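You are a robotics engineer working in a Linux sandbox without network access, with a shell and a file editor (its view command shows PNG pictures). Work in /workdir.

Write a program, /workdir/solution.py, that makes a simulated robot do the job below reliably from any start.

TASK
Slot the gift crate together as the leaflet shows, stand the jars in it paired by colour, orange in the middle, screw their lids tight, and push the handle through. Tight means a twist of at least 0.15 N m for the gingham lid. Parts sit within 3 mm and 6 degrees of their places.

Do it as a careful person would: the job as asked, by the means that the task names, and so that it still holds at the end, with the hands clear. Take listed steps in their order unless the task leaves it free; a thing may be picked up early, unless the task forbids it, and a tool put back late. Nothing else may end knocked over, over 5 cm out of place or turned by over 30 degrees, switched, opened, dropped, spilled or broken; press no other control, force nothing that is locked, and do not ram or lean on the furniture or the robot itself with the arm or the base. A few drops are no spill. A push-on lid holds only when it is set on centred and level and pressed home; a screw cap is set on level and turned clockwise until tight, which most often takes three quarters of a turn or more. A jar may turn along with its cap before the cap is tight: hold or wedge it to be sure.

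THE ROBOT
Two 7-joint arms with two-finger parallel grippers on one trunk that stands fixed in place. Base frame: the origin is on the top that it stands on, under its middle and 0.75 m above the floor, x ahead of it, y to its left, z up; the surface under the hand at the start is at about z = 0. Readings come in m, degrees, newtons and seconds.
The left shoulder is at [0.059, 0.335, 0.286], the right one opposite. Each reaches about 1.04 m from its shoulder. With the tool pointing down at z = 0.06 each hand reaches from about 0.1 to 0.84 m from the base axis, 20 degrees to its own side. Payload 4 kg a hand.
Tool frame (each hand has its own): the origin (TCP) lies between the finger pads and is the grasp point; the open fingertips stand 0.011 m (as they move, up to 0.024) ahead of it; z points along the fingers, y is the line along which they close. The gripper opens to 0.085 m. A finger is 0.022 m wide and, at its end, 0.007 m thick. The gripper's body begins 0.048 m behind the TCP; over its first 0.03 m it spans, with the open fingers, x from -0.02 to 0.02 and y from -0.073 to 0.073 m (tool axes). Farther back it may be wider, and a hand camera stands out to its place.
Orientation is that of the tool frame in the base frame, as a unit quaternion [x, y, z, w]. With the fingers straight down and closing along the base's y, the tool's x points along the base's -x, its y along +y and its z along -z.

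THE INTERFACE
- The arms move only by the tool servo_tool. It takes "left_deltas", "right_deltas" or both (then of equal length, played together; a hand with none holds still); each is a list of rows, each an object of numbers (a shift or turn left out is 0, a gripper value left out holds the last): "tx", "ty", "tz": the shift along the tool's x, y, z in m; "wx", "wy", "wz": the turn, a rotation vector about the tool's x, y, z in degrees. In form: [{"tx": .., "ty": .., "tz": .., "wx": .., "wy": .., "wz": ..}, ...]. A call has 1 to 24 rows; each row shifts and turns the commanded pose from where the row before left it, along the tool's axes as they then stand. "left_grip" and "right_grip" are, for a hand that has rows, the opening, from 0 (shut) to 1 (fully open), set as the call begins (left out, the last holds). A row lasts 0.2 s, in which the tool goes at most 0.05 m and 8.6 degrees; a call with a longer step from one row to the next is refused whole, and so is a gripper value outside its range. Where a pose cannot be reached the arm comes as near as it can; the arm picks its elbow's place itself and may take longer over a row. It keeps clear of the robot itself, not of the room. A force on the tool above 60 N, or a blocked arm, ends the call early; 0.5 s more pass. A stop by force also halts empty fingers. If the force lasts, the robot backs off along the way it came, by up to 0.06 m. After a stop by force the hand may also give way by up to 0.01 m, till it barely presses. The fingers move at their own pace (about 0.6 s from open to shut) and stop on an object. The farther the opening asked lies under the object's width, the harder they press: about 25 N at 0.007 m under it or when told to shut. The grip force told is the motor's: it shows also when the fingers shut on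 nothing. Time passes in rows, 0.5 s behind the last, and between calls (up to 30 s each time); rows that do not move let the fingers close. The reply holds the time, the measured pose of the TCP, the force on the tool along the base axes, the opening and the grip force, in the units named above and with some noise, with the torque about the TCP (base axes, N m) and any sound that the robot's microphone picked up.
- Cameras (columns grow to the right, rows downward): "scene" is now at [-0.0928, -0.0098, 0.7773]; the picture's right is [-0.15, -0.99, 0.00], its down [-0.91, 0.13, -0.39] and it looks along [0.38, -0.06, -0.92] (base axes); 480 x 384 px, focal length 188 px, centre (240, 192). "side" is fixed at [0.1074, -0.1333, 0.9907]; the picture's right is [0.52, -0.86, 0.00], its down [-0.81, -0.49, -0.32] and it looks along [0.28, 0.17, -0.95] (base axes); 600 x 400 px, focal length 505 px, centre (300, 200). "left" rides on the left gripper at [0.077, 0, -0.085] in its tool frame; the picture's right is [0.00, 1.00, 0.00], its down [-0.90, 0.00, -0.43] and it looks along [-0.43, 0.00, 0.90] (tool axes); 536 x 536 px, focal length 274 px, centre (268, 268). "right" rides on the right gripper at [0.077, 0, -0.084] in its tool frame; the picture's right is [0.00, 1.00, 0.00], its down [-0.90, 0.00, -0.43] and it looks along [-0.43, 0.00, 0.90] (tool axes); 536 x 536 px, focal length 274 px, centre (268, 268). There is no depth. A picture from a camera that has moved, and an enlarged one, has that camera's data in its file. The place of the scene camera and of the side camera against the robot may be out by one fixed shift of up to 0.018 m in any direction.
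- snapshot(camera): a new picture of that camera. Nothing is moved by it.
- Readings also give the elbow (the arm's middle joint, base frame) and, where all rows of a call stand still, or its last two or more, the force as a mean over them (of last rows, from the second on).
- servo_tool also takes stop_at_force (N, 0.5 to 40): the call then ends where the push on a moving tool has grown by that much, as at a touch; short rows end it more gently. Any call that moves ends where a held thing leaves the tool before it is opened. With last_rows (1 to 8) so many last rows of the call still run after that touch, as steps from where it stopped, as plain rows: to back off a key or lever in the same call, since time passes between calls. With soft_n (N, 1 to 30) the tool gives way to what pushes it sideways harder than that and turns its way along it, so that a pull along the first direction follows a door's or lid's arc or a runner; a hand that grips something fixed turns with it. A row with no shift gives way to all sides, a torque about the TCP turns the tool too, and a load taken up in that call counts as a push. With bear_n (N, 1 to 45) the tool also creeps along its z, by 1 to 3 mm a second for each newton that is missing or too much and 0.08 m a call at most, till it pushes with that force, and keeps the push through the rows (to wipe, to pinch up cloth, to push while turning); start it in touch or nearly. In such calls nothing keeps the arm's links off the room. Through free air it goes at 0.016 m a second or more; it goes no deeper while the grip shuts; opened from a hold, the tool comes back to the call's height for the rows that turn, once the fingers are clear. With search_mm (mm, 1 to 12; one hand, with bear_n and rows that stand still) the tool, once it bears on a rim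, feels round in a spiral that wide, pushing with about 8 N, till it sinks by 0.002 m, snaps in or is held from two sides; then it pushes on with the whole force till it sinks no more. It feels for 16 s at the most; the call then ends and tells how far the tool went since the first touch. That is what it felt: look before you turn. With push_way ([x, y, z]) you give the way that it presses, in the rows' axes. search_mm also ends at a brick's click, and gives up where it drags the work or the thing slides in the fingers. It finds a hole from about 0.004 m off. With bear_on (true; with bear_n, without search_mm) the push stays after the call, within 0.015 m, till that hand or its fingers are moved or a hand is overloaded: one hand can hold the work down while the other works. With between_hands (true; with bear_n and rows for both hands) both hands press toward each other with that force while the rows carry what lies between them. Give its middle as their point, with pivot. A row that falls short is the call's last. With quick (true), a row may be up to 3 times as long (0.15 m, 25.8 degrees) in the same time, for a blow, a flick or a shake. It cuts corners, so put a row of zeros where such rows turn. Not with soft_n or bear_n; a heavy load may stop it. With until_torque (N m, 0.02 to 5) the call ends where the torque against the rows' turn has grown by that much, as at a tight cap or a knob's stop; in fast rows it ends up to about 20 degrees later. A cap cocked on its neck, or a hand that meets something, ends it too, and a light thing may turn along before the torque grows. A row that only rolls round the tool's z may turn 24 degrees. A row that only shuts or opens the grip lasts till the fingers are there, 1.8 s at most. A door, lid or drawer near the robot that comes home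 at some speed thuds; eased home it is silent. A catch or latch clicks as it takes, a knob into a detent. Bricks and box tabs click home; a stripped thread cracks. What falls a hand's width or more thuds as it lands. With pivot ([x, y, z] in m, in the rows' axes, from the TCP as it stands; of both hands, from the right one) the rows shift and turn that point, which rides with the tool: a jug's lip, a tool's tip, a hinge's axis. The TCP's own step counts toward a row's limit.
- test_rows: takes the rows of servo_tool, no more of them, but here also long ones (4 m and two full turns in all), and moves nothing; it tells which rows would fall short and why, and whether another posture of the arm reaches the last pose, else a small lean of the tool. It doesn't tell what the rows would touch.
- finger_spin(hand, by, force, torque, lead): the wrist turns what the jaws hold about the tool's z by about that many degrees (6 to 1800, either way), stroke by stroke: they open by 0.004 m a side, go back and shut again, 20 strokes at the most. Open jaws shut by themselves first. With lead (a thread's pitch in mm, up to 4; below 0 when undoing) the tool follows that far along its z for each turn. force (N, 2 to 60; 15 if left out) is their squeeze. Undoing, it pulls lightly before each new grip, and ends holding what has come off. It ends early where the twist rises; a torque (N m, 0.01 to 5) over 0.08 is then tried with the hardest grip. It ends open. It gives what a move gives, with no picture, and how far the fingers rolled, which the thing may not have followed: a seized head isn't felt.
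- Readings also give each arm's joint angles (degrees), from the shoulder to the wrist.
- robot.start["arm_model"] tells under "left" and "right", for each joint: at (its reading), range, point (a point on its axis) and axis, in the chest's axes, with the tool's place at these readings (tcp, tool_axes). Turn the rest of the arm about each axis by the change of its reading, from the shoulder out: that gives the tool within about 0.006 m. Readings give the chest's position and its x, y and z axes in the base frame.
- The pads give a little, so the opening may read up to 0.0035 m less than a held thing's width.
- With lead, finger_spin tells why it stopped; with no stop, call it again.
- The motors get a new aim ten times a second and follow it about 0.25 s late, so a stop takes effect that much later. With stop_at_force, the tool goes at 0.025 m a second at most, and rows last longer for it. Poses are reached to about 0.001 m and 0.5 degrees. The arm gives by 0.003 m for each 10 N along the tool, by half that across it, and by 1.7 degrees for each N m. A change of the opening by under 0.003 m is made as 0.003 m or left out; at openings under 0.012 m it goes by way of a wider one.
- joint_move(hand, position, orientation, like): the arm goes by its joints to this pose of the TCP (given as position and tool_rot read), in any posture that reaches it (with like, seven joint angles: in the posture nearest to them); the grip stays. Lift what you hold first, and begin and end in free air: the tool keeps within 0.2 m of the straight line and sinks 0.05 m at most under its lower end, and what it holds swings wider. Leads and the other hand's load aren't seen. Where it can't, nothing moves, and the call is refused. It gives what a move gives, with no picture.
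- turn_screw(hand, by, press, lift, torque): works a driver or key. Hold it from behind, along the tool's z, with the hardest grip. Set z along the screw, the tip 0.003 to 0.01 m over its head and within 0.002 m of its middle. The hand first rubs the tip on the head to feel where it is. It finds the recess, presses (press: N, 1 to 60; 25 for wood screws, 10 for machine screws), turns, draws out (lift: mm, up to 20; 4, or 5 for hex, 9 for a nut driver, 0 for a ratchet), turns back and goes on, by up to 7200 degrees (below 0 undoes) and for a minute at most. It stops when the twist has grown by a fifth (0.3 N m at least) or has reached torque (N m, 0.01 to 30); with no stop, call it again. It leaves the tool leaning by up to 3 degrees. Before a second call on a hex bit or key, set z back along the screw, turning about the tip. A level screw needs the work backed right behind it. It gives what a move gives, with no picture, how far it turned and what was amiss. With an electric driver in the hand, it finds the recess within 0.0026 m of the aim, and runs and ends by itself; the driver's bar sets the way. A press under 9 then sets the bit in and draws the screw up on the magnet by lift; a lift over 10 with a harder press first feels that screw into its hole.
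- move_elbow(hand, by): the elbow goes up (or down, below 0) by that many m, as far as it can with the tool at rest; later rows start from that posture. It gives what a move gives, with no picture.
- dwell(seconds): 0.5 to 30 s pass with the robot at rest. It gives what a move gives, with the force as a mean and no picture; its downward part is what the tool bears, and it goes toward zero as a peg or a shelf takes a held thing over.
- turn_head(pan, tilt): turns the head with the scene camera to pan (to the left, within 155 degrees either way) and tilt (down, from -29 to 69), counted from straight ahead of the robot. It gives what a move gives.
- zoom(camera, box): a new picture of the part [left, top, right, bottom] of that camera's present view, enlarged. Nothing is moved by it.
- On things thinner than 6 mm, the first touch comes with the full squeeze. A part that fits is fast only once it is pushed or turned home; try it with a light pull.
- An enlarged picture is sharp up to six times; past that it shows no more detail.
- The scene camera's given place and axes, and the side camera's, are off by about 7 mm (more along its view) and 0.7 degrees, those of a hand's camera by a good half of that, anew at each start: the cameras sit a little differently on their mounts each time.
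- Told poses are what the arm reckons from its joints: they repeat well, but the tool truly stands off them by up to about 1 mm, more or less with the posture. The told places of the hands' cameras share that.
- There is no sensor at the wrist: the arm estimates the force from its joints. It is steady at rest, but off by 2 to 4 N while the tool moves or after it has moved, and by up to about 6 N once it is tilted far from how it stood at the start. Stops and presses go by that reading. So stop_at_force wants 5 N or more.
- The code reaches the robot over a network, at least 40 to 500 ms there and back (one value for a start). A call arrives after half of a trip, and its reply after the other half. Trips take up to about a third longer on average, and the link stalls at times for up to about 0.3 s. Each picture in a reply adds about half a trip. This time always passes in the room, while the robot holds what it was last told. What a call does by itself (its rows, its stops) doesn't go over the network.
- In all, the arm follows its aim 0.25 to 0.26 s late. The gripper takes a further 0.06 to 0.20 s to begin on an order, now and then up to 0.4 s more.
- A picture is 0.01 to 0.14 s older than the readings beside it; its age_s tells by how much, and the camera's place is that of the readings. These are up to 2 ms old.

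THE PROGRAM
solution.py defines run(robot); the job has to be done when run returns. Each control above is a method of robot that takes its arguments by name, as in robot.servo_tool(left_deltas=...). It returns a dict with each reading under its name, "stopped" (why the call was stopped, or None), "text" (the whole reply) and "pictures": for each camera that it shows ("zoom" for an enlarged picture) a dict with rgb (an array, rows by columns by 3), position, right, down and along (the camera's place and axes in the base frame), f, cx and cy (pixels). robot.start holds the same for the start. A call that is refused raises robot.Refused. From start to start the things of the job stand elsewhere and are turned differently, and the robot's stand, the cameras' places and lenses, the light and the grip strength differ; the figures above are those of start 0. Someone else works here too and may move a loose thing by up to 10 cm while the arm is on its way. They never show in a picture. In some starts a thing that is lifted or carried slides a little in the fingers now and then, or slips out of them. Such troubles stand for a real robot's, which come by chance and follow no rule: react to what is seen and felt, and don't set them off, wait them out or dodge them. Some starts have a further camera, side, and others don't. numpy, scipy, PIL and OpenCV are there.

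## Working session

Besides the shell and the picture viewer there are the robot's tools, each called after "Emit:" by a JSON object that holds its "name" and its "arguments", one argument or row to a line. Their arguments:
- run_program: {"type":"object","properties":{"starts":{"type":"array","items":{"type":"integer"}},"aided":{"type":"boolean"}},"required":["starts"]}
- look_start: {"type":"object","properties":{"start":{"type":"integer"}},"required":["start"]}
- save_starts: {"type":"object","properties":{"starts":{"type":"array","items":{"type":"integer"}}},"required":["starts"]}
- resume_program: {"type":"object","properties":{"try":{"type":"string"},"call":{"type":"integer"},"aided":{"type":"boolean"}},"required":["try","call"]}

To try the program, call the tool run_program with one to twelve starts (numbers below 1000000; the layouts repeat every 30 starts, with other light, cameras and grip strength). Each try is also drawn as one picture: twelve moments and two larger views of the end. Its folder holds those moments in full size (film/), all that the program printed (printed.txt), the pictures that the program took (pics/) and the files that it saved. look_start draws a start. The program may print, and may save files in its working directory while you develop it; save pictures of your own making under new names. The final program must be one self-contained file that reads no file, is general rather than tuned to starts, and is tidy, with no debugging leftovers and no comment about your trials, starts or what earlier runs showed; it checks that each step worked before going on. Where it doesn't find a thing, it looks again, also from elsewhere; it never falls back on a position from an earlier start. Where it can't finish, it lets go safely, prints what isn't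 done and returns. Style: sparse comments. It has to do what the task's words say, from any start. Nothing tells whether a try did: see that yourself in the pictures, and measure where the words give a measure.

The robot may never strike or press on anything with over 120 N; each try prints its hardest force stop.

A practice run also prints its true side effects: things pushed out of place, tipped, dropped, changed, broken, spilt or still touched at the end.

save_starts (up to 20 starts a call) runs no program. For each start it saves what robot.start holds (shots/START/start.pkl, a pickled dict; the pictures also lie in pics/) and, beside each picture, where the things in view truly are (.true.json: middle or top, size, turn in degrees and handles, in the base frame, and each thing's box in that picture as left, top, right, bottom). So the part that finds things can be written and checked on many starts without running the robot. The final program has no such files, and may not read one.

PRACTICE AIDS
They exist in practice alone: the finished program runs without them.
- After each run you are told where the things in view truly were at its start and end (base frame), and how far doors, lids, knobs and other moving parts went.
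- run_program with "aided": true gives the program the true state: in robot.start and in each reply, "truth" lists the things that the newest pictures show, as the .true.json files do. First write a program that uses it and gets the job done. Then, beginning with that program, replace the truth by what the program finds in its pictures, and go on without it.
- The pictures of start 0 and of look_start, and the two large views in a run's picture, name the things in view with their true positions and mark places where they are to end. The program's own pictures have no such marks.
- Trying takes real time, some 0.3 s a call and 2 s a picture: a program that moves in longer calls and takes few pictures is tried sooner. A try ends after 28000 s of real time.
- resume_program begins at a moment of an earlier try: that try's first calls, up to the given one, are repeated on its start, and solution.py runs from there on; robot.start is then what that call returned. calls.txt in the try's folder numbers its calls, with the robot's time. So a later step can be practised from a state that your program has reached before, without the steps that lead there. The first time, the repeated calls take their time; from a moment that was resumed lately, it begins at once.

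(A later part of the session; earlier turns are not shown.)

```bash
cd /workdir; sed -n 521,960p src/f_job.py
```

```text
        raise Trouble(f'the {step.name} is out of reach')

    def fetch(self, step, attempt):
        """Take a part for this step, looking at it closely first."""
        thing = min(self.find(step), key=lambda thing: thing.tries + (thing.score < 0.62) - 4 * self.room.over_base(thing))
        thing.tries += 1
        arm, grasp, hover = self.plan(step, thing)
        views = []
        for _ in range(7):
            if not views or views[-1].mount is not arm.mount:
                views = [self.view_of(arm, thing.place, hover[3] + np.r_[np.roll([70, -70, 110, -110, 35, -35], -attempt), 0])]
            elif len(views) > 1 and close_to(frame_of(hover), frame_of(arm.stance), 0.02, 16):
                break
            else:
                self.travel(arm, hover, grasp.entry)
                views.append(arm.look())
            before = thing.T
            if not self.room.track(thing, views[-3:]):
                self.lost = thing.place
                raise Trouble(f'the {step.name} is not where it was')
            compare('seen', thing)  # dbg
            if not close_to(before, thing.T, 0.012, 180):
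                views = views[-1:]
            self.check_neighbours(thing, views)
            arm, grasp, hover = self.plan(step, thing, views, (arm, frame_of(hover)))
        else:
            raise Trouble(f'the {step.name} was not seen well enough')
        self.travel(arm, hover, grasp.entry)
        self.grip(arm, thing, grasp)
        if not self.room.threaded(thing):
            arm.move(arm.backed(0.03), step=0.01)
            arm.move(self.hover(arm, arm.backed(-0.03), grasp.width))
        return arm

    def check_neighbours(self, thing, views):
        for other in list(self.room.things):
            if other.seat is None and other is not thing and np.linalg.norm(other.place - thing.place) < 0.16:
                if views[-1].sees(apply(other.T, other.model.corners), self.room.others(other)).mean() > 0.85 and len(views) == 1:
                    if not self.room.track(other, views):
                        trace('lost neighbour', other.model.name, other.place)  # dbg

    def grip(self, arm, thing, grasp):
        """Come in along the fingers and shut them on the thing."""
        goal, start = arm.stance_for(thing.T @ grasp.G), arm.stance
        blocked = all(arm.feel(goal, force=force) and np.linalg.norm(arm.tool[:3, 3] - goal[:3]) > 1.5 * MM for force in (7, 5.5))
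        if not blocked:
            in_hand = inverse(grasp.G)
            in_hand[[0, 2], 3] = (inverse(arm.tool) @ thing.T)[[0, 2], 3]
            arm.shut()
            trace('grip', thing.model.name, arm.opening, grasp.width)  # dbg
            if -3.5 * MM < arm.opening - grasp.width < 2 * MM:
                arm.held, arm.grasp, arm.in_hand = thing, grasp, in_hand
                return
            arm.let_go(grasp.entry)
        self.failures.append((arm, frame_of(goal)))
        arm.move(start, step=0.015)
        raise Trouble(f'the {thing.model.name} was not gripped')

    def check_grip(self, arm, view):
        """See how the thing sits in the fingers. Returns False if it may have slid and this camera can't tell how."""
        thing = arm.held
        compare('held before', thing)  # dbg
        if thing.model is LID:
            T, score = self.room.measure_held(thing, view)
        else:
            free = (3, 0.7, 2, 0.4, 5, 6 if thing.model is JAR else 0.4)
            T, score = best_fit(thing.model, thing.T, [view], free, axes=view.tool[:3, :3], enough=0.6)
        compare('held %.2f' % score, Thing(thing.model, T))  # dbg
        kept = close_to(T, thing.T, 3 * MM, 5 if thing.model is JAR else 3)
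        if score > 0.45 and (thing.model is LID or not kept):
            arm.in_hand, thing.T = inverse(view.tool) @ T, T
        return score > 0.45 if thing.model is LID else kept and score > 0.3

    def side_vantage(self, arm):
        """The free stance from which the other hand sees most of the held thing's face, or None."""
        thing, free = arm.held, arm.other
        points, around = apply(thing.T, thing.model.corners), self.room.others(thing) + [(hand(arm.opening), arm.tool)]

        def merit(stance):
            eye = apply(frame_of(stance), free.camera[:3, 3])
            return (1 - hidden(points, eye, around).mean()) * abs(unit(eye - thing.place) @ arm.tool[:3, 1]) * min(free.yaw_room(stance) / 20, 1)

        stances = [free.aim(thing.place - UP * 0.015, distance, free.side * yaw, pitch, 6)
                   for yaw in range(210, 271, 15) for distance, pitch in ((0.28, -37), (0.28, -45), (0.33, -41))]
        return next((stance for stance in sorted(stances, key=merit, reverse=True)
                     if self.is_free(free, stance, 0.019) and free.can_follow(self.route(free, stance, None))), None)

    def sight(self, arm, own):
        """Have the free hand look at the held thing from the side, and note how it has slid in the fingers."""
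        thing, free, stance = arm.held, arm.other, self.side_vantage(arm)
        trace('side vantage', stance)  # dbg
        if stance is None:
            return
        with suppress(Trouble):
            self.travel(free, stance)
            view = free.look()
            frame = self.room.fit_crate([view])
            if frame is not None:
                view.move(self.room.frame @ inverse(frame))
            play = (4, 0.7, 4, 0.6, 5, 6 if thing.model is JAR else 0.6)
            T, score = max((best_fit(thing.model, shifted(thing.T, -UP * slid * MM), [own, view], play, self.room.others(thing),
                                     arm.tool[:3, :3], 0.6) for slid in (0, 6, 12, 18)), key=lambda found: found[1])
            compare('sighted %.2f' % score, Thing(thing.model, T))  # dbg
            if score > 0.5:
                arm.in_hand, thing.T = inverse(own.tool) @ T, T
        self.park(free)

    def meeting(self, giver, planner, second):
        """A pose of the held thing at which both hands can have it, facing each other across the middle; or None."""
        taker, first = giver.other, inverse(giver.in_hand)
        across = unit(first[:3, 2] - second.G[:3, 2]) * giver.side
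        ahead = unit(np.cross(across, first[:3, 2] + second.G[:3, 2] - 0.01 * first[:3, 0]))
        turned = np.array([ahead, -across, np.cross(across, ahead)]) @ pose(-(first[:3, 3] + second.G[:3, 3]) / 2)[:3]
        lowest = 0.24 if angle_between(first[:3, 2], second.G[:3, 2]) < 135 else 0.28

        def cost(T):
            return planner.effort(giver, T @ first, 115) + planner.effort(taker, T @ second.G, 115)

        poses = [pose([0.42, 0, lowest], rot('y', roll)) @ pose(turned[:, 3], turned[:, :3]) for roll in range(0, 360, 15)]
        for T in sorted((T for T in poses if cost(T) < np.inf), key=cost)[:8]:
            offer, take = giver.stance_for(T @ first), taker.stance_for(T @ second.G)
            if (giver.can_follow(self.route(giver, offer, None))
                    and taker.can_follow([*taker.arc(taker.stance, taker.backed(0.06, take)), take])):
                return T
        return None

    def hand_over(self, giver, planner):
        thing, taker, first = giver.held, giver.other, inverse(giver.in_hand)
        self.park(taker)
        if giver.wound_up(giver.park):
            self.park(giver)
        second = planner.partner(giver, giver.grasp, first, self.offers)[1]
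        T = second and self.meeting(giver, planner, second)
        if T is None:
            self.put_down(giver)
            raise Trouble(f'the {thing.model.name} was set down for a new grip')
        self.offers.append(second)
        self.travel(giver, giver.stance_for(T @ first))
        trace('meeting', giver.stance, taker.stance_for(thing.T @ second.G), giver.joints)  # dbg
        views = []
        for distance in (0.1, 0.06):
            stance = taker.backed(distance, taker.stance_for(thing.T @ second.G))
            if not views and isinstance(thing.model, Plate):
                stance = taker.aim(thing.place, 0.19, stance[3] - 25 * taker.side)
                stance = stance if self.clearance(taker, stance) > 0.015 else taker.backed(0.06, stance)
            elif not views:
                stance = max((stance + [0, 0, 0, roll, 0, 0] for roll in (-70, 70)), key=taker.yaw_room)
            self.travel(taker, stance, second.entry)
            views.append(taker.look())
            seen = self.room.measure(thing.model, thing.T, views, [thing], 0.72)
            compare('offered %.2f' % seen.score, seen); trace('moved by', apart(seen.T, thing.T), taker.joints)  # dbg
            if seen.score > 0.5:
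                giver.in_hand, thing.T = inverse(giver.tool) @ seen.T, seen.T
                second = min((grasp for grasp in grasps(thing.model) if grasp.entry == second.entry and grasp.cost == second.cost),
                             key=lambda grasp: np.dot(apart(thing.T @ grasp.G, T @ self.offers[-1].G), (1000, 1)))
        taker.move(taker.backed(0.055, taker.stance_for(thing.T @ second.G)))
        self.grip(taker, thing, second)
        self.offers.pop()
        giver.let_go(giver.grasp.release)
        giver.move(giver.backed(0.08), step=0.015)
        self.park(giver)
        return taker

    def put_down(self, arm):
        """Set what the hand holds on a bare part of the mat: a jar or lid upright, else on its lowest face, else as it is."""
        thing = arm.held
        if thing is None:
            return
        self.park(arm.other)
        middle = self.room.frame[:3, 3] + [0.06, 0.22 * arm.side, MAT]
        views = [self.view_of(arm, middle, arm.side * (yaw + np.array([0, 30, -30])), 0.32) for yaw in (60, 150)]
        self.check_grip(arm, views[-1])
        k = np.argmax(np.abs(thing.T[2, :3]))
        tops = [thing.T[:3, 2]] * (thing.model in (JAR, LID)) + [thing.T[:3, k] * np.sign(thing.T[2, k]), -arm.tool[:3, 2]]
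        for lift, top in product((0, 6 * MM), tops):
            goals = [shifted(T, UP * lift) for T in self.room.resting_places(thing, top, views, middle)]
            goal = Planner(self.room, thing, goals, steepest=60).placing(arm, inverse(arm.in_hand), arm.grasp.entry)[1]
            if goal is not None:
                break
        else:
            raise Trouble(f'no room to set the {thing.model.name} down')
        stance = arm.stance_for(goal @ inverse(arm.in_hand))
        self.travel(arm, stance + np.r_[UP * 0.03, 0, 0, 0])
        arm.feel(stance - np.r_[UP * 0.002, 0, 0, 0], force=5.5)
        arm.let_go(arm.grasp.entry)
        arm.move(self.hover(arm, arm.stance, arm.opening), step=0.02)

    # Putting in

    def carry_out(self, step):
        self.failures, self.offers = [], []
        for attempt in range(10):
            try:
                if attempt:
                    self.regroup(step, attempt)
                if step.thing is None:
                    arm = next((arm for arm in self.arms if arm.held), None) or self.fetch(step, attempt)
                    (self.thread_handle if step.model is HANDLE else self.fit_part)(arm, step)
                if step.model is LID:
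                    self.tighten(step)
                elif step.model is HANDLE:
                    self.centre_handle(step)
                step.done = True
                return
            except (Trouble, self.robot.Refused) as trouble:
                print(f'{step.name}: {trouble}')
                trace('TROUBLE', trouble)  # dbg
                self.rise()
        raise Trouble(f'the {step.name} would not go in')

    def rise(self):
        """After a mishap: draw both hands up, and forget a thing that has left the fingers."""
        for arm in self.arms:
            if arm.held and not arm.holds():
                self.lost = arm.held.place
                self.room.things.remove(arm.held)
                arm.held = None
            if arm.stance[2] < 0.25:
                if not arm.held:
                    arm.attempt(arm.stance, arm.stance, opening=max(arm.asked, arm.opening + 6 * MM * (arm.asked == 0)))
                arm.attempt(arm.backed(0.05), step=0.015)
                arm.attempt(np.r_[arm.stance[:2], max(arm.stance[2], 0.25), arm.stance[3:]], step=0.025)

    def regroup(self, step, attempt):
        """Have a free hand find the crate again from high up. Now and then start afresh, and see what lies in the way."""
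        for arm in self.arms:
            if arm.held and attempt % 3 == 2:
                self.put_down(arm)
                self.lost = (self.room.frame @ step.seat)[:3, 3]
        arm = min(self.arms, key=lambda arm: (arm.held is not None, arm.parked()))
        self.park(arm.other)
        self.find_crate(self.view_of(arm, self.room.frame[:3, 3], arm.side * (np.array([40, 90, 0]) + 30 * attempt), 0.36, high=5))
        if arm.other.held:
            self.park(arm)

    def fit_part(self, arm, step):
        """Put the held thing in its seat, let go and check it."""
        thing = arm.held
        planner = Planner(self.room, thing, self.goals(step))
        if planner.goal(arm) is None:
            arm = self.hand_over(arm, planner)
        goal = planner.goal(arm)
        if goal is None:
            raise Trouble(f'no room for the hand at the {step.name}\'s seat')
        lowering = Lowering(self, arm, step, inverse(self.room.frame) @ goal)
        if step.model is LID:
            lowering.set_lid()
        else:
            lowering.set_part()
        arm.let_go(arm.grasp.release)
        arm.move(self.hover(arm, arm.stance, arm.opening), step=0.02)
        if not self.sits_in(arm, thing, lowering.seat):
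            raise Trouble(f'the {step.name} is not in its place')
        self.adopt(step, thing)

    def adopt(self, step, thing):
        """Note that a thing is now part of the crate."""
        step.thing = thing
        if step.model is LID:
            step.turned = -wrap(heading(step.under.thing.seat[:3, 0]), 90)
        self.room.seat(thing, thing.T if step.model in (JAR, LID) else self.room.frame @ step.seat, step.seat[2, 3])

    def sits_in(self, arm, thing, seat):
        """Measure a part that was let go: a plate from two sides, and any part from more if that leaves doubt."""
        arm.move(arm.stance)
        views = [arm.look()]
        for turn in (70, 110, None):
            self.find_crate(views[-1])
            if len(views) > 1 or not isinstance(thing.model, Plate):
                seen = self.room.measure_seated(thing, views, seat)
                compare('placed %.2f' % seen.score, seen)  # dbg
                if seen.score > 0.5 and close_to(seen.T, self.room.frame @ seat, *{JAR: (4 * MM, 12), LID: (5 * MM, 12)}.get(thing.model, (3 * MM, 6))):
                    thing.T = seen.T
                    return True
            if turn:
                views.append(self.view_of(arm, thing.place, arm.stance[3] + np.array([turn, -turn, 180 - turn, turn - 180]), pitch=8))
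        thing.T = self.room.measure(thing.model, thing.T, views, [thing], 0.72).T
        return False

    # Lids

    def stroke_range(self, arm, lid, jar):
        """The widest yaws between which the open hand can sweep round a lid with the lid in view."""
        place, top = lid.place + UP * (tip_reach(LID_WIDTH) - 1 * MM), lid.place + ring(4 * MM, LID.height / 2, 4)
        around = self.room.nearby(LID, lid.T, [lid, jar], 0.1)

        def fits(yaw):
            tool = pose(place, facing(yaw))
            return (arm.reaches(np.r_[place, yaw, 0, 0], 0) and not hidden(top, apply(tool, arm.camera[:3, 3]), around).any()
                    and all(gap(hand(LID_RELEASE), tool, model, T, 1 * MM) > 0.3 * MM for model, T in around))

        yaws = heading(place - arm.shoulder) + arm.side * 160 + np.arange(-150, 151, 3)
        spans = np.flatnonzero(np.diff(np.r_[0, [fits(yaw) for yaw in yaws], 0])).reshape(-1, 2)
        trace('spans', arm.name, [(yaws[a].round(), yaws[b - 1].round()) for a, b in spans])  # dbg
        if not len(spans):
            return 0.0, 0.0
        first, last = max(spans, key=lambda span: min(span[1] - span[0], 23) - abs(span.mean() - 50) / 100)
        middle, half = (yaws[first] + yaws[last - 1]) / 2, min((yaws[last - 1] - yaws[first]) / 2 - 2, 31)
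        return middle - half, middle + half

    def view_lid(self, arm, step):
        """Look at a lid on its jar, and note where both stand."""
        lid, jar, view = step.thing, step.under.thing, arm.look()
        self.find_crate(view)
        seen = self.room.measure_seated(lid, [view], step.seat)
        compare('lid on %.2f' % seen.score, seen)  # dbg
        if seen.score > 0.5 and np.linalg.norm((seen.place - (self.room.frame @ step.seat)[:3, 3])[:2]) < 4 * MM:
            step.turned -= wrap(heading(seen.T[:3, 0]) - heading(lid.T[:3, 0]))
            self.room.seat(lid, seen.T, lid.seat[2, 3])
        self.room.seat(jar, pose(lid.place, jar.T[:3, :3]), jar.seat[2, 3])
        return view

    def jar_skew(self, step, view):
        """How far a closed jar stands askew in its cell, by the thread, by the turn since it wedged, and by sight."""
        jar, reckoned = step.under.thing, [THREAD - 0.5 - step.turned, step.eased - WEDGED]
        square = pose(jar.place, self.room.frame[:3, :3])
        skew = np.median([*reckoned, self.room.jar_turn(jar, square, view, np.mean(reckoned))])
        trace('jar skew %.1f' % skew, reckoned, self.room.jar_turn(jar, square, view, np.mean(reckoned)))  # dbg
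        self.room.seat(jar, square @ pose(R=rot('z', skew)), jar.seat[2, 3])
        compare('skewed', jar)  # dbg
        return skew

    def tighten(self, step):
        """Screw a lid tight, which wedges its jar in the cell, and then turn the jar square again."""
        ranges = {arm: self.stroke_range(arm, step.thing, step.under.thing) for arm in self.arms}
        arm = max(self.arms, key=lambda arm: np.ptp(ranges[arm]) + 12 * (not arm.parked()))
        if np.ptp(ranges[arm]) < 18:
            step.thing.seat[:2, 3] = step.seat[:2, 3]
            raise Trouble('no room to turn the lid')
        self.park(arm.other)
        strokes = Strokes(self.room, arm, step, *ranges[arm])
        self.travel(arm, strokes.above(strokes.high, 0.045), LID_WIDTH + 0.009)
        for _ in range(5):
            view = self.view_lid(arm, step)
            if step.eased is None:
                strokes.take_hold(strokes.high)
                strokes.screw()
                skew = np.clip(THREAD - 1 - step.turned, -WEDGED - 5, -WEDGED + 5)
            else:
                skew = self.jar_skew(step, view)
                if abs(skew) < 3.5:
                    return
                strokes.take_hold(strokes.high if skew > 0 else strokes.low)
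            strokes.turn(-skew)
            strokes.leave()
        raise Trouble('the jar does not stand square')

    # Handle

    def thread_handle(self, arm, step):
        goals, begun = self.goals(step), self.room.threaded(arm.held)
        goal = min(goals, key=lambda T: np.dot(apart(T, arm.held.T), (100, 1))) if begun else Planner(self.room, arm.held, goals).goal(arm)
        if goal is None:
            self.put_down(arm)
            raise Trouble('the handle was set down for a new grip')
        threading = Threading(self, arm, inverse(self.room.frame) @ goal)
        if not begun:
            self.travel(arm, threading.stance(0.2, 0.05))
            self.check_grip(arm, arm.look())
            self.travel(arm, threading.stance(0.188))
        try:
            threading.pass_holes()
        except Trouble:
            threading.draw_out()
            raise
        step.thing, arm.held.seat = arm.held, threading.seat
        arm.let_go(arm.grasp.entry)
        arm.move(self.hover(arm, arm.stance, arm.opening), step=0.02)

    def centre_handle(self, step):
        """Slide the handle, by the end that stands out, till it stands out alike at both ends."""
        handle = step.thing
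        arm = next((arm for arm in self.arms if not arm.parked()), self.arms[1])
        self.park(arm.other)
        for _ in range(5):
            yaw = heading(self.room.frame[:3, 0])
            view = self.view_of(arm, (self.room.frame @ step.seat)[:3, 3], [yaw, yaw + 180], 0.2, -10, 5)
            self.find_crate(view)
            ends = self.room.nearby(HANDLE, handle.T, [handle])
            T, score = best_fit(HANDLE, handle.T, [view], (1, 1, 4, 0.5, 0.5, 0), ends, handle.T[:3, :3], 0.85)
            compare('handle in %.2f' % score, Thing(HANDLE, T))  # dbg
            offset = handle.seat[1, 3] = apply(inverse(self.room.frame), T[:3, 3])[1]
            if score < 0.5 or abs(offset) > 17 * MM:
                step.thing = handle.seat = None
                raise Trouble('the handle is not seen in both holes')
            if abs(offset) < 1.2 * MM:
                return
            side = np.sign(offset) if abs(offset) > 4 * MM else arm.side
            if side != arm.side:
                self.park(arm)
                arm = arm.other
                self.find_crate(self.view_of(arm, handle.place, [yaw, yaw + 180], 0.2, -10, 5))
            start, goal = (arm.stance_for(self.room.frame @ step.seat @ pose([0, side * 0.1025 + y, tip_reach(0.012) - 0.009], facing(90 * side)))
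                           for y in (side * max(side * offset, 0), side * max(-side * offset, 0)))
            self.travel(arm, arm.backed(0.05, start), 0.026)
            if not arm.feel(start):
                arm.shut()
                arm.feel(goal, force=10)
                handle.seat[1, 3] = 0
            arm.let_go(0.026)
            arm.move(arm.backed(0.05), step=0.02)
        raise Trouble('the handle does not stay in the middle')

    # The end

    def inspect(self):
        """Look the crate over; a step whose part is not seen in its place counts as not done. Jars hide under their lids."""
        doubts = [step for step in self.steps if step.model is not JAR]
        for turn in (0, 45):
            views = self.look_about(self.room.frame[:3, 3], turn, slanted=turn > 0) if doubts else []
            if views and self.room.track_crate(views[:3]):
                for step in list(doubts):
                    seen = (self.room.measure_seated(step.thing, best_views(views, step.thing.place[None], 4), step.seat) if step.model is LID
                            else self.room.measure(step.model, step.thing.T, views, [step.thing]))
                    compare('final %.2f' % seen.score, seen)  # dbg
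                    miss = seen.place - (self.room.frame @ step.seat)[:3, 3]
                    if seen.score > 0.45 and np.linalg.norm(miss[:2]) < 4.5 * MM and -6 * MM < miss[2] < 3 * MM:
                        doubts.remove(step)
        for step in doubts:
            step.done = False

    def withdraw(self):
        """Put down what is held and take both hands away."""
        for arm in self.arms:
            for act in (self.put_down, self.park):
                with suppress(Trouble, self.robot.Refused):
                    act(arm)


def run(robot):
    job = Job(robot)
    try:
        job.work()
    except (Trouble, robot.Refused) as trouble:
        print('Stopped:', trouble)
    job.withdraw()
    left = [step.name for step in job.steps if not step.done]
    print('Not done: ' + ', '.join(left) if left else 'The crate is packed.')
    finish(job)  # dbg
```

```bash
cd /workdir; cat src/e_plan.py; cat src/d_arm.py
```

```text
# ---------------------------------------------------------------- grasps

class Grasp:
    """The tool's pose G in a thing's frame, the width held, and the opening to come in with. A final one can seat the thing."""

    def __init__(self, G, width, play, cost, final):
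        self.G, self.width, self.cost, self.final = G, width, cost, final
        self.entry, self.release = width + play, max(width + min(play, 6 * MM), 0.016)


def pinches(point, closing, approach, width, play, cost, leans=(0,), final=True):
    """Grasps whose fingertips reach a point; when they lean, their leading corner does. Sizes in mm."""
    for lean in leans:
        z = spin(np.multiply(closing, np.radians(lean))) @ approach
        for y in (np.array(closing), np.negative(closing)):
            x = np.cross(y, z)
            origin = np.multiply(point, MM) - z * tip_reach(width * MM) - x * 0.011 * np.sign(round(x @ approach, 6))
            yield Grasp(pose(origin, np.c_[x, y, z]), width * MM, play * MM, cost + (lean / 20) ** 2, final)


def plate_grasps(plate):
    half, top = plate.length / 2 / MM, plate.height / 2 / MM
    depth = min(26, 2 * top - 16)
    for x in np.arange(-(half // 7) + 2, half // 7 - 1) * 7:
        for way in (1, -1):
            pad = np.array([(x + a, 0, way * (top - b)) for a in range(-10, 11, 2) for b in np.linspace(1, depth, 7)]) * MM
            cover = np.mean(plate.distance(pad) < 0)
            if cover > 0.55:
                cost = (x / 30) ** 2 + 6 * (1 - cover)
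                yield from pinches((x, 0, way * (top - depth)), (0, 1, 0), (0, 0, -way), 8, 14, cost, (0, -12, 12, -24, 24))
                yield from pinches((x, 0, way * (top - depth)), (0, 1, 0), (0, 0, -way), 8, 8, cost + 4)
            if top < 35 and abs(x) < 50:
                for play, cost in ((12, 0), (6, 3)):
                    yield from pinches((x, -2.3 * way, 0), (0, 0, 1), (0, -way, 0), 2 * top, play, cost + (x / 40) ** 2, (0, -20, 20, -35, 35))
    for way in (1, -1):
        if plate is END:
            yield from pinches((0, -2.3 * way, -63.5), (1, 0, 0), (0, -way, 0), 40, 12, 4, (0,))
            for x in (-65, 65):
                yield from pinches((x, -2.3 * way, -33), (0, 0, 1), (0, -way, 0), 38, 10, 2, (0, 20 * way * np.sign(x)))
        for x, z, width in {SHORT: [(27.75, -1, 46.5), (-27.75, -1, 46.5)],
                            LONG: [(55.75, 1, 46.5), (-55.75, 1, 46.5), (0, 1, 47)]}.get(plate, ()):
            yield from pinches((x, -0.8 * way, z * 8.7), (1, 0, 0), (0, -way, 0), width, 2.6, 12, (35 * way * z,))


def handle_grasps():
    for depth, cost in ((9, 0), (4.3, 2)):
        for z in (-94.5, 94.5):
            yield from pinches((-depth, 0, z), (0, 1, 0), (-1, 0, 0), 12, 14, cost)
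        for z, roll in product(range(-90, 91, 15), (0, -20, 20)):
            R = rot('z', roll)
            yield from pinches(R @ (-depth, 0, z), R[:, 1], -R[:, 0], 12, 9, cost + (z / 40) ** 2 + (roll / 14) ** 2, final=False)


def jar_grasps():
    for play, cost in ((14, 0), (7, 3)):
        for closing in ring(1, 0, 24)[:12]:
            yield from pinches((0, 0, 16.5), closing, -UP, 36, play, cost)
            for lean in (9, 18, 27, 38, 50):
                yield from pinches((0, 0, 16.5 - min(lean / 9, 2)), closing, -UP, 36, play, cost + 6, (-lean, lean))
        for closing, angle, reach in product(np.eye(3)[:2], range(0, 360, 15), (6, -8)):
            approach = spin(closing * np.radians(angle)) @ UP
            yield from pinches(reach * approach - 9 * UP, closing, approach, 44, play, cost + 8 - reach / 3, final=False)


def lid_grasps():
    for (play, cost), closing, way in product(((14, 0), (7, 3)), ring(1, 0, 24)[:12], (1, -1)):
        yield from pinches((0, 0, 0.5 * way), closing, -UP * way, 42, play, cost, final=way > 0)
        for lean in (9, 18, 27, 38, 50):
            yield from pinches(UP * way * (0.5 - min(lean / 6, 4.5)), closing, -UP * way, 42, play, cost + 6, (-lean, lean), way > 0)
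        yield from pinches(closing * way * 9, UP, -closing * way, 11, play, cost + 10, final=False)


@lru_cache(None)
def grasps(model):
    return list(plate_grasps(model) if isinstance(model, Plate) else {HANDLE: handle_grasps, JAR: jar_grasps, LID: lid_grasps}[model]())


class Planner:
    """Chooses arms and grasps for taking a thing and bringing it to one of its goal poses."""

    def __init__(self, room, thing, goals, views=(), failures=(), before=None, steepest=None):
        self.room, self.thing, self.goals, self.views, self.failures = room, thing, goals, views, failures
        self.obstacles = room.fixtures + [other for other in room.things if other is not thing]
        self.before, self.known, self.steepest = before, {}, steepest or (24 if thing.model is JAR else 35)

    def effort(self, arm, tool, steepest=60):
        if angle_between(tool[:3, 2], -UP) > steepest:
            return np.inf
        stance = arm.stance_for(tool)
        if not arm.reaches(stance, 0):
            return np.inf
        failed = sum(17 * close_to(where, tool, 0.012, 25) + 3 * close_to(where, tool, 0.05, 181) for who, where in self.failures if who is arm)
        return ((angle_between(tool[:3, 2], -UP) / 14) ** 2 + 4 * max(0, 1 - arm.yaw_room(stance) / 30)
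                + 15 * max(0, -arm.side * stance[1]) + 8 * (not arm.reaches(stance, 0.008)) + failed)

    def crowding(self, tool, *openings):
        key = (*(tool[:3].ravel() * 3000).round(), *openings)
            self.known[key] = 0.0
            for other in self.obstacles:
                room = min(gap(hand(opening), tool, other.model, other.T, 8 * MM) for opening in openings)
                self.known[key] += (4 - room / (2 * MM)) ** 2 if room > 0.3 * MM else np.inf
                if np.isinf(self.known[key]):
                    break

    def blindness(self, arm, goal, G):
        """A cost for setting a lid on where one of the crate's ends hides it from the hand's camera."""
        ends = [(END, other.T) for other in self.obstacles if other.model is END and self.thing.model is LID]
        return 10 * hidden(apply(goal, ring(0.01, 0.005, 6)), apply(goal @ G, arm.camera[:3, 3]), ends).mean()

    def taking(self, arm, grasp, exact):
        tool = self.thing.T @ grasp.G
        cost = grasp.cost + self.effort(arm, tool)
        if self.before:
            cost += 6 * (arm is not self.before[0]) + 2 * (not close_to(tool, self.before[1], 1, 9))
        if exact and cost < np.inf:
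            tips = box((-0.012, 0, 0.012), np.outer((-1, 1), grasp.entry / 2 + np.array([0, 0.004, 0.009])).ravel(),
                       [tip_reach(grasp.width) - 0.003])
            cost += self.crowding(tool, grasp.entry, grasp.width) + 40 * self.room.unswept(apply(tool, tips), self.views)
        return cost

    def placing(self, arm, G, opening, exact=True):
        """The cost of the best goal for a hand at G, and that goal."""
        best = np.inf, None
        for goal in self.goals:
            cost = self.effort(arm, goal @ G, self.steepest)
            if exact and cost < best[0]:
                cost += self.crowding(goal @ G, opening) + self.blindness(arm, goal, G)
            if cost < best[0]:
                best = cost, goal
        return best

    def seating(self, arm, grasp, exact):
        if (arm, grasp, exact) not in self.known:
            self.known[arm, grasp, exact] = self.placing(arm, grasp.G, grasp.release, exact)[0] if grasp.final else np.inf
        return self.known[arm, grasp, exact]

    def goal(self, arm):
        """The best goal for the thing as the hand now holds it, or None."""
        return self.placing(arm, inverse(arm.in_hand), arm.grasp.release)[1] if arm.grasp.final else None

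    def partner(self, arm, grasp, G, banned=()):
        """The best grasp for the other hand to take over with, while this one holds the thing at G."""
        def cost(second, exact):
            spread = angle_between(G[:3, 2], second.G[:3, 2])
            if spread < 65 or any(close_to(second.G, other.G, 0.01, 20) for other in banned):
                return np.inf
            total = second.cost + 6 * (spread > 135) + self.seating(arm.other, second, False)
            if exact and total < np.inf:
                room = gap(hand(grasp.entry), G, hand(second.entry), second.G, 0.02)
                if room < 7 * MM:
                    return np.inf
                total += (10 - room / (2 * MM)) ** 2 / 4 + self.seating(arm.other, second, True) - self.seating(arm.other, second, False)
            return total
        return cheapest([second for second in grasps(self.thing.model) if second.final and second.G[2, 2] < -0.9], cost, 30)

    def choose(self, arms):
        """An arm and a grasp to take the thing with: straight to its goal, else by a change of hands, else to set it down."""
        def direct(option, exact):
            cost = self.taking(*option, exact) if option[1].final else np.inf
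            return cost + self.seating(*option, exact) if cost < np.inf else cost

        def handed(option, exact):
            cost = self.taking(*option, exact)
            return cost + self.partner(*option, option[1].G)[0] if exact and cost < np.inf else cost

        def moved(option, exact):
            return self.taking(*option, exact) + 15 * (self.thing.model in (JAR, LID) and option[1].G[2, 2] > -0.6)

        options = [(arm, grasp) for arm in arms for grasp in grasps(self.thing.model)]
        if self.room.threaded(self.thing):
            outer = apply(inverse(self.thing.T), self.room.frame[:3, 3] + UP * 0.12)[2]
            options = [(arm, grasp) for arm, grasp in options if grasp.final and grasp.G[2, 3] * outer < 0]
        for cost, most in ((direct, 200), (handed, 25), (moved, 50)):
            if cost is not handed or self.thing.model is not HANDLE and (self.thing.T[2, 2] < 0.7 or isinstance(self.thing.model, Plate)):
                total, option = cheapest(options, cost, most)
                if option:
                    trace('plan', cost.__name__, self.thing.model.name, total, option[0].name, option[0].stance_for(self.thing.T @ option[1].G), option[1].entry)  # dbg
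                    return option
        raise Trouble(f'the {self.thing.model.name} is out of the fingers\' reach')


def cheapest(options, cost, most=200):
    """The option of least exact cost. The rough cost is never more than the exact one."""
    best, tested = (np.inf, None), 0
    for rough, option in sorted(((cost(option, False), option) for option in options), key=lambda entry: entry[0]):
        if rough >= best[0] or tested >= most:
            break
        exact = cost(option, True)
        tested += exact < np.inf
        if exact < best[0]:
            best = exact, option
    return best


# ---------------------------------------------------------------- arms

class Arm:
    """One arm with its camera. A stance is the tool's x, y, z, its yaw (unwrapped) and its lean about the base's x and y."""

    def __init__(self, robot, name):
        self.robot, self.name = robot, name
        self.side = 1 if name == 'left' else -1
        self.shoulder = np.array([0.059, 0.335 * self.side, 0.286])
        self.park = np.array([0.47, 0.43 * self.side, 0.33, 110 * self.side, 0, 0])
        self.mount, self.other, self.looks, self.asked = Mount(), None, 0, 0.085
        self.held = self.grasp = self.in_hand = None
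        self.read(robot.start)
        self.stance = self.measured(heading(self.tool[:3, 3] - self.shoulder) + self.side * (160 - self.joints[6]))
        self.camera = inverse(self.tool) @ camera_pose(robot.start['pictures'][name])

    def read(self, reply):
        self.opening, self.twist = reply[self.name + '_opening'], reply[self.name + '_torque'][2]
        self.joints = np.array(reply[self.name + '_joint angles'])
        self.stands_at(pose(reply[self.name + '_position'], Rotation.from_quat(reply[self.name + '_tool_rot']).as_matrix()))

    def stands_at(self, tool):
        self.tool = tool
        if self.held:
            self.held.T = tool @ self.in_hand

    def measured(self, yaw):
        return np.r_[self.tool[:3, 3], angles_of(self.tool[:3, :3], yaw)]

    def parked(self):
        return np.abs(self.stance[:3] - self.park[:3]).max() < 0.01

    def wound_up(self, goal):
        """True when the shoulder's joints are turned the wrong way round, or the wrist's are for an upright goal."""
        return self.joints[1] < 0 and abs(self.joints[0]) > 100 or self.joints[5] < 0 and np.hypot(*goal[4:]) < 30

    def unwind(self):
        """From the parking place, stand the upper arm upright and turn the joints back."""
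        stance = np.r_[self.shoulder[:2] + [0.32, 0], 0.3, self.park[3:]] if self.joints[1] < 0 else self.park
        self.attempt(stance)
        self.raise_elbow()
        trace('unwind', self.name, self.joints)  # dbg
        if self.tool[2, 3] > 0.25:
            with suppress(self.robot.Refused):
                self.read(self.robot.joint_move(hand=self.name, position=stance[:3].tolist(), like=[0, 0, 0, 100, 0, 70, 70],
                                                orientation=Rotation.from_matrix(facing(*stance[3:])).as_quat().tolist()))
                self.stance = stance
        trace('unwound', self.name, self.joints)  # dbg

    def raise_elbow(self):
        self.read(self.robot.move_elbow(hand=self.name, by=0.2))

    def holds(self):
        return self.held is not None and abs(self.opening - self.grasp.width) < 4 * MM

    def yaw_room(self, stance):
        """Degrees left to the nearer end of the wrist's range."""
        return 155 - abs(self.side * (stance[3] - heading(stance[:3] - self.shoulder)) - 160)

    def wrist(self, stance):
        """Where the wrist is, seen from the shoulder."""
        return stance[:3] - 0.31 * facing(*stance[3:])[:, 2] - self.shoulder

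    def cramped(self, stance):
        """True where the elbow is at its limit, or so nearly over the shoulder that the joints there may swing round."""
        wrist = self.wrist(stance)
        span = np.linalg.norm(wrist)
        return span < 0.255 or angle_between(wrist, UP) - np.degrees(np.arccos(min((span ** 2 + 0.0786) / (0.842 * span), 1))) < 7

    def eased(self, stance):
        """A stance moved out from the shoulder till the arm has room."""
        while self.cramped(stance):
            stance = stance + np.r_[unit(self.wrist(stance)[:2]) * 0.005, 0, 0, 0, 0]
        return stance

    def reaches(self, stance, margin=0.012):
        wrist = self.wrist(stance)
        return (self.yaw_room(stance) >= 0 and np.hypot(*wrist[:2]) > 0.18 + margin and 0.255 + margin < np.linalg.norm(wrist) < 0.7
                and np.hypot(*(stance[:2] - self.other.shoulder[:2])) > 0.2 + 3 * margin)

    def stance_for(self, T):
        return np.r_[T[:3, 3], angles_of(T[:3, :3], heading(T[:3, 3] - self.shoulder) + self.side * 160)]

    def aim(self, target, distance, yaw, pitch=0.0, high=15.0):
        """The stance that shows the target so many degrees above the picture's middle."""
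        R = rot('z', yaw) @ rot('y', pitch) @ DOWN
        camera = pose(R=R) @ self.camera
        return self.stance_for(pose(target - camera[:3, :3] @ rot('x', high)[:, 2] * distance - camera[:3, 3], R))

    def arc(self, start, goal):
        """Stances from start to goal on a curve round the shoulder, a row apart."""
        a, b = ([np.hypot(*(s[:2] - self.shoulder[:2])), heading(s[:3] - self.shoulder), *s[2:]] for s in (start, goal))
        count = max(np.linalg.norm(goal[:3] - start[:3]) / 0.03, np.abs(goal[3:] - start[3:]).sum() / 8)
        return [np.r_[self.shoulder[:2] + s[0] * rot('z', s[1])[:2, 0], s[2:]] for s in np.linspace(a, b, int(count) + 2)[1:]]

    def line(self, goals, step, turn):
        """Stances from the present one through the goals, no farther apart than a step and a turn."""
        path = [self.stance]
        for goal in goals:
            change = goal - path[-1]
            count = int(np.ceil(max(np.linalg.norm(change[:3]) / step, np.abs(change[3:]).sum() / turn, 1)))
            path += list(np.linspace(path[-1], goal, count + 1)[1:])
        return path

    def rows(self, goals, step, turn):
        path = self.line(goals, step, turn)
        steps = [inverse(frame_of(a)) @ frame_of(b) for a, b in zip(path, path[1:])]
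        return path, [dict(zip(('tx', 'ty', 'tz', 'wx', 'wy', 'wz'), map(float, [*T[:3, 3], *np.degrees(spin_of(T[:3, :3]))])))
                      for T in steps]

    def can_follow(self, goals):
        try:
            reply = self.robot.test_rows(**{self.name + '_deltas': self.rows(goals[::-1 - len(goals) // 12][::-1], 0.3, 60)[1]})
        except self.robot.Refused:
            return False
        trace('test', self.name, reply['text'][:300]) if 'fall short' in reply['text'] else 0  # dbg
        return 'fall short' not in reply['text']

    def attempt(self, *goals, opening=None, step=0.04, turn=8.4, **options):
        """Go through the stances in straight lines; a repeated stance is a pause. Returns why it ended early, or None."""
        path, rows = self.rows(goals or [self.stance], step, turn)
        if opening is not None:
            self.asked, options[self.name + '_grip'] = opening, float(np.clip(opening / 0.085, 0, 1))
        for first in range(0, len(rows), 24):
            reply = self.robot.servo_tool(**{self.name + '_deltas': rows[first:first + 24]}, **options)
            self.read(reply)
            why = reply['stopped'] or ('out of reach' if 'out of reach' in reply['text'] else None)
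            heard(reply, why)  # dbg
            if why:
                part = path[first:first + 25]
                line = np.vstack([np.linspace(a, b, 20) for a, b in zip(part, part[1:])])
                nearest = min(line, key=lambda stance: np.hypot(*np.multiply(apart(frame_of(stance), self.tool), (1, MM))))
                self.stance = nearest if "row's line" in why else self.measured(nearest[3])
                return why
        self.stance = path[-1]
        drift(self, path, options)  # dbg
        if not close_to(frame_of(self.stance), self.tool, 4.5 * MM, 2) and not self.held:
            trace('off', self.name, apart(frame_of(self.stance), self.tool))  # dbg
            self.stance = self.measured(self.stance[3])
        return None

    def move(self, *goals, **options):
        self.check(self.attempt(*goals, **options))

    def check(self, why):
        if why:
            raise Trouble(f'the {self.name} arm was stopped: {why}')
        if self.held and not self.holds():
            raise Trouble(f'the {self.held.model.name} slipped out')

    def feel(self, *goals, force=7.0):
        """Go slowly till something is touched; True if so."""
        why = self.attempt(*goals, goals[-1], step=0.005, turn=3, stop_at_force=force)
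        self.check(None)
        return why is not None

    def backed(self, distance, stance=None):
        """A stance drawn back along the fingers."""
        stance = self.stance if stance is None else stance
        return stance - np.r_[facing(*stance[3:])[:, 2] * distance, 0, 0, 0]

    def shut(self):
        self.move(self.stance, self.stance, opening=0)

    def let_go(self, opening):
        self.held = None
        self.move(self.stance, self.stance, opening=opening)

    def look(self, free=True):
        """Take a picture. Its camera pose also tells where the tool stands, and in free air where it was sent."""
        reply = self.robot.snapshot(camera=self.name)
        picture = reply['pictures'][self.name]
        if free:
            self.looks += 1
            change = inverse(self.tool @ self.camera) @ camera_pose(picture)
            self.camera = self.camera @ pose(change[:3, 3] / self.looks, spin(spin_of(change[:3, :3]) / self.looks))
        self.stands_at(camera_pose(picture) @ inverse(self.camera))
        if free:
            self.stance = (self.stance + self.measured(self.stance[3])) / 2
        view = View(picture, self.mount, self.tool, self.opening, [(hand(self.other.opening), self.other.tool)])
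        looked(self, view, reply)  # dbg
        return view
```

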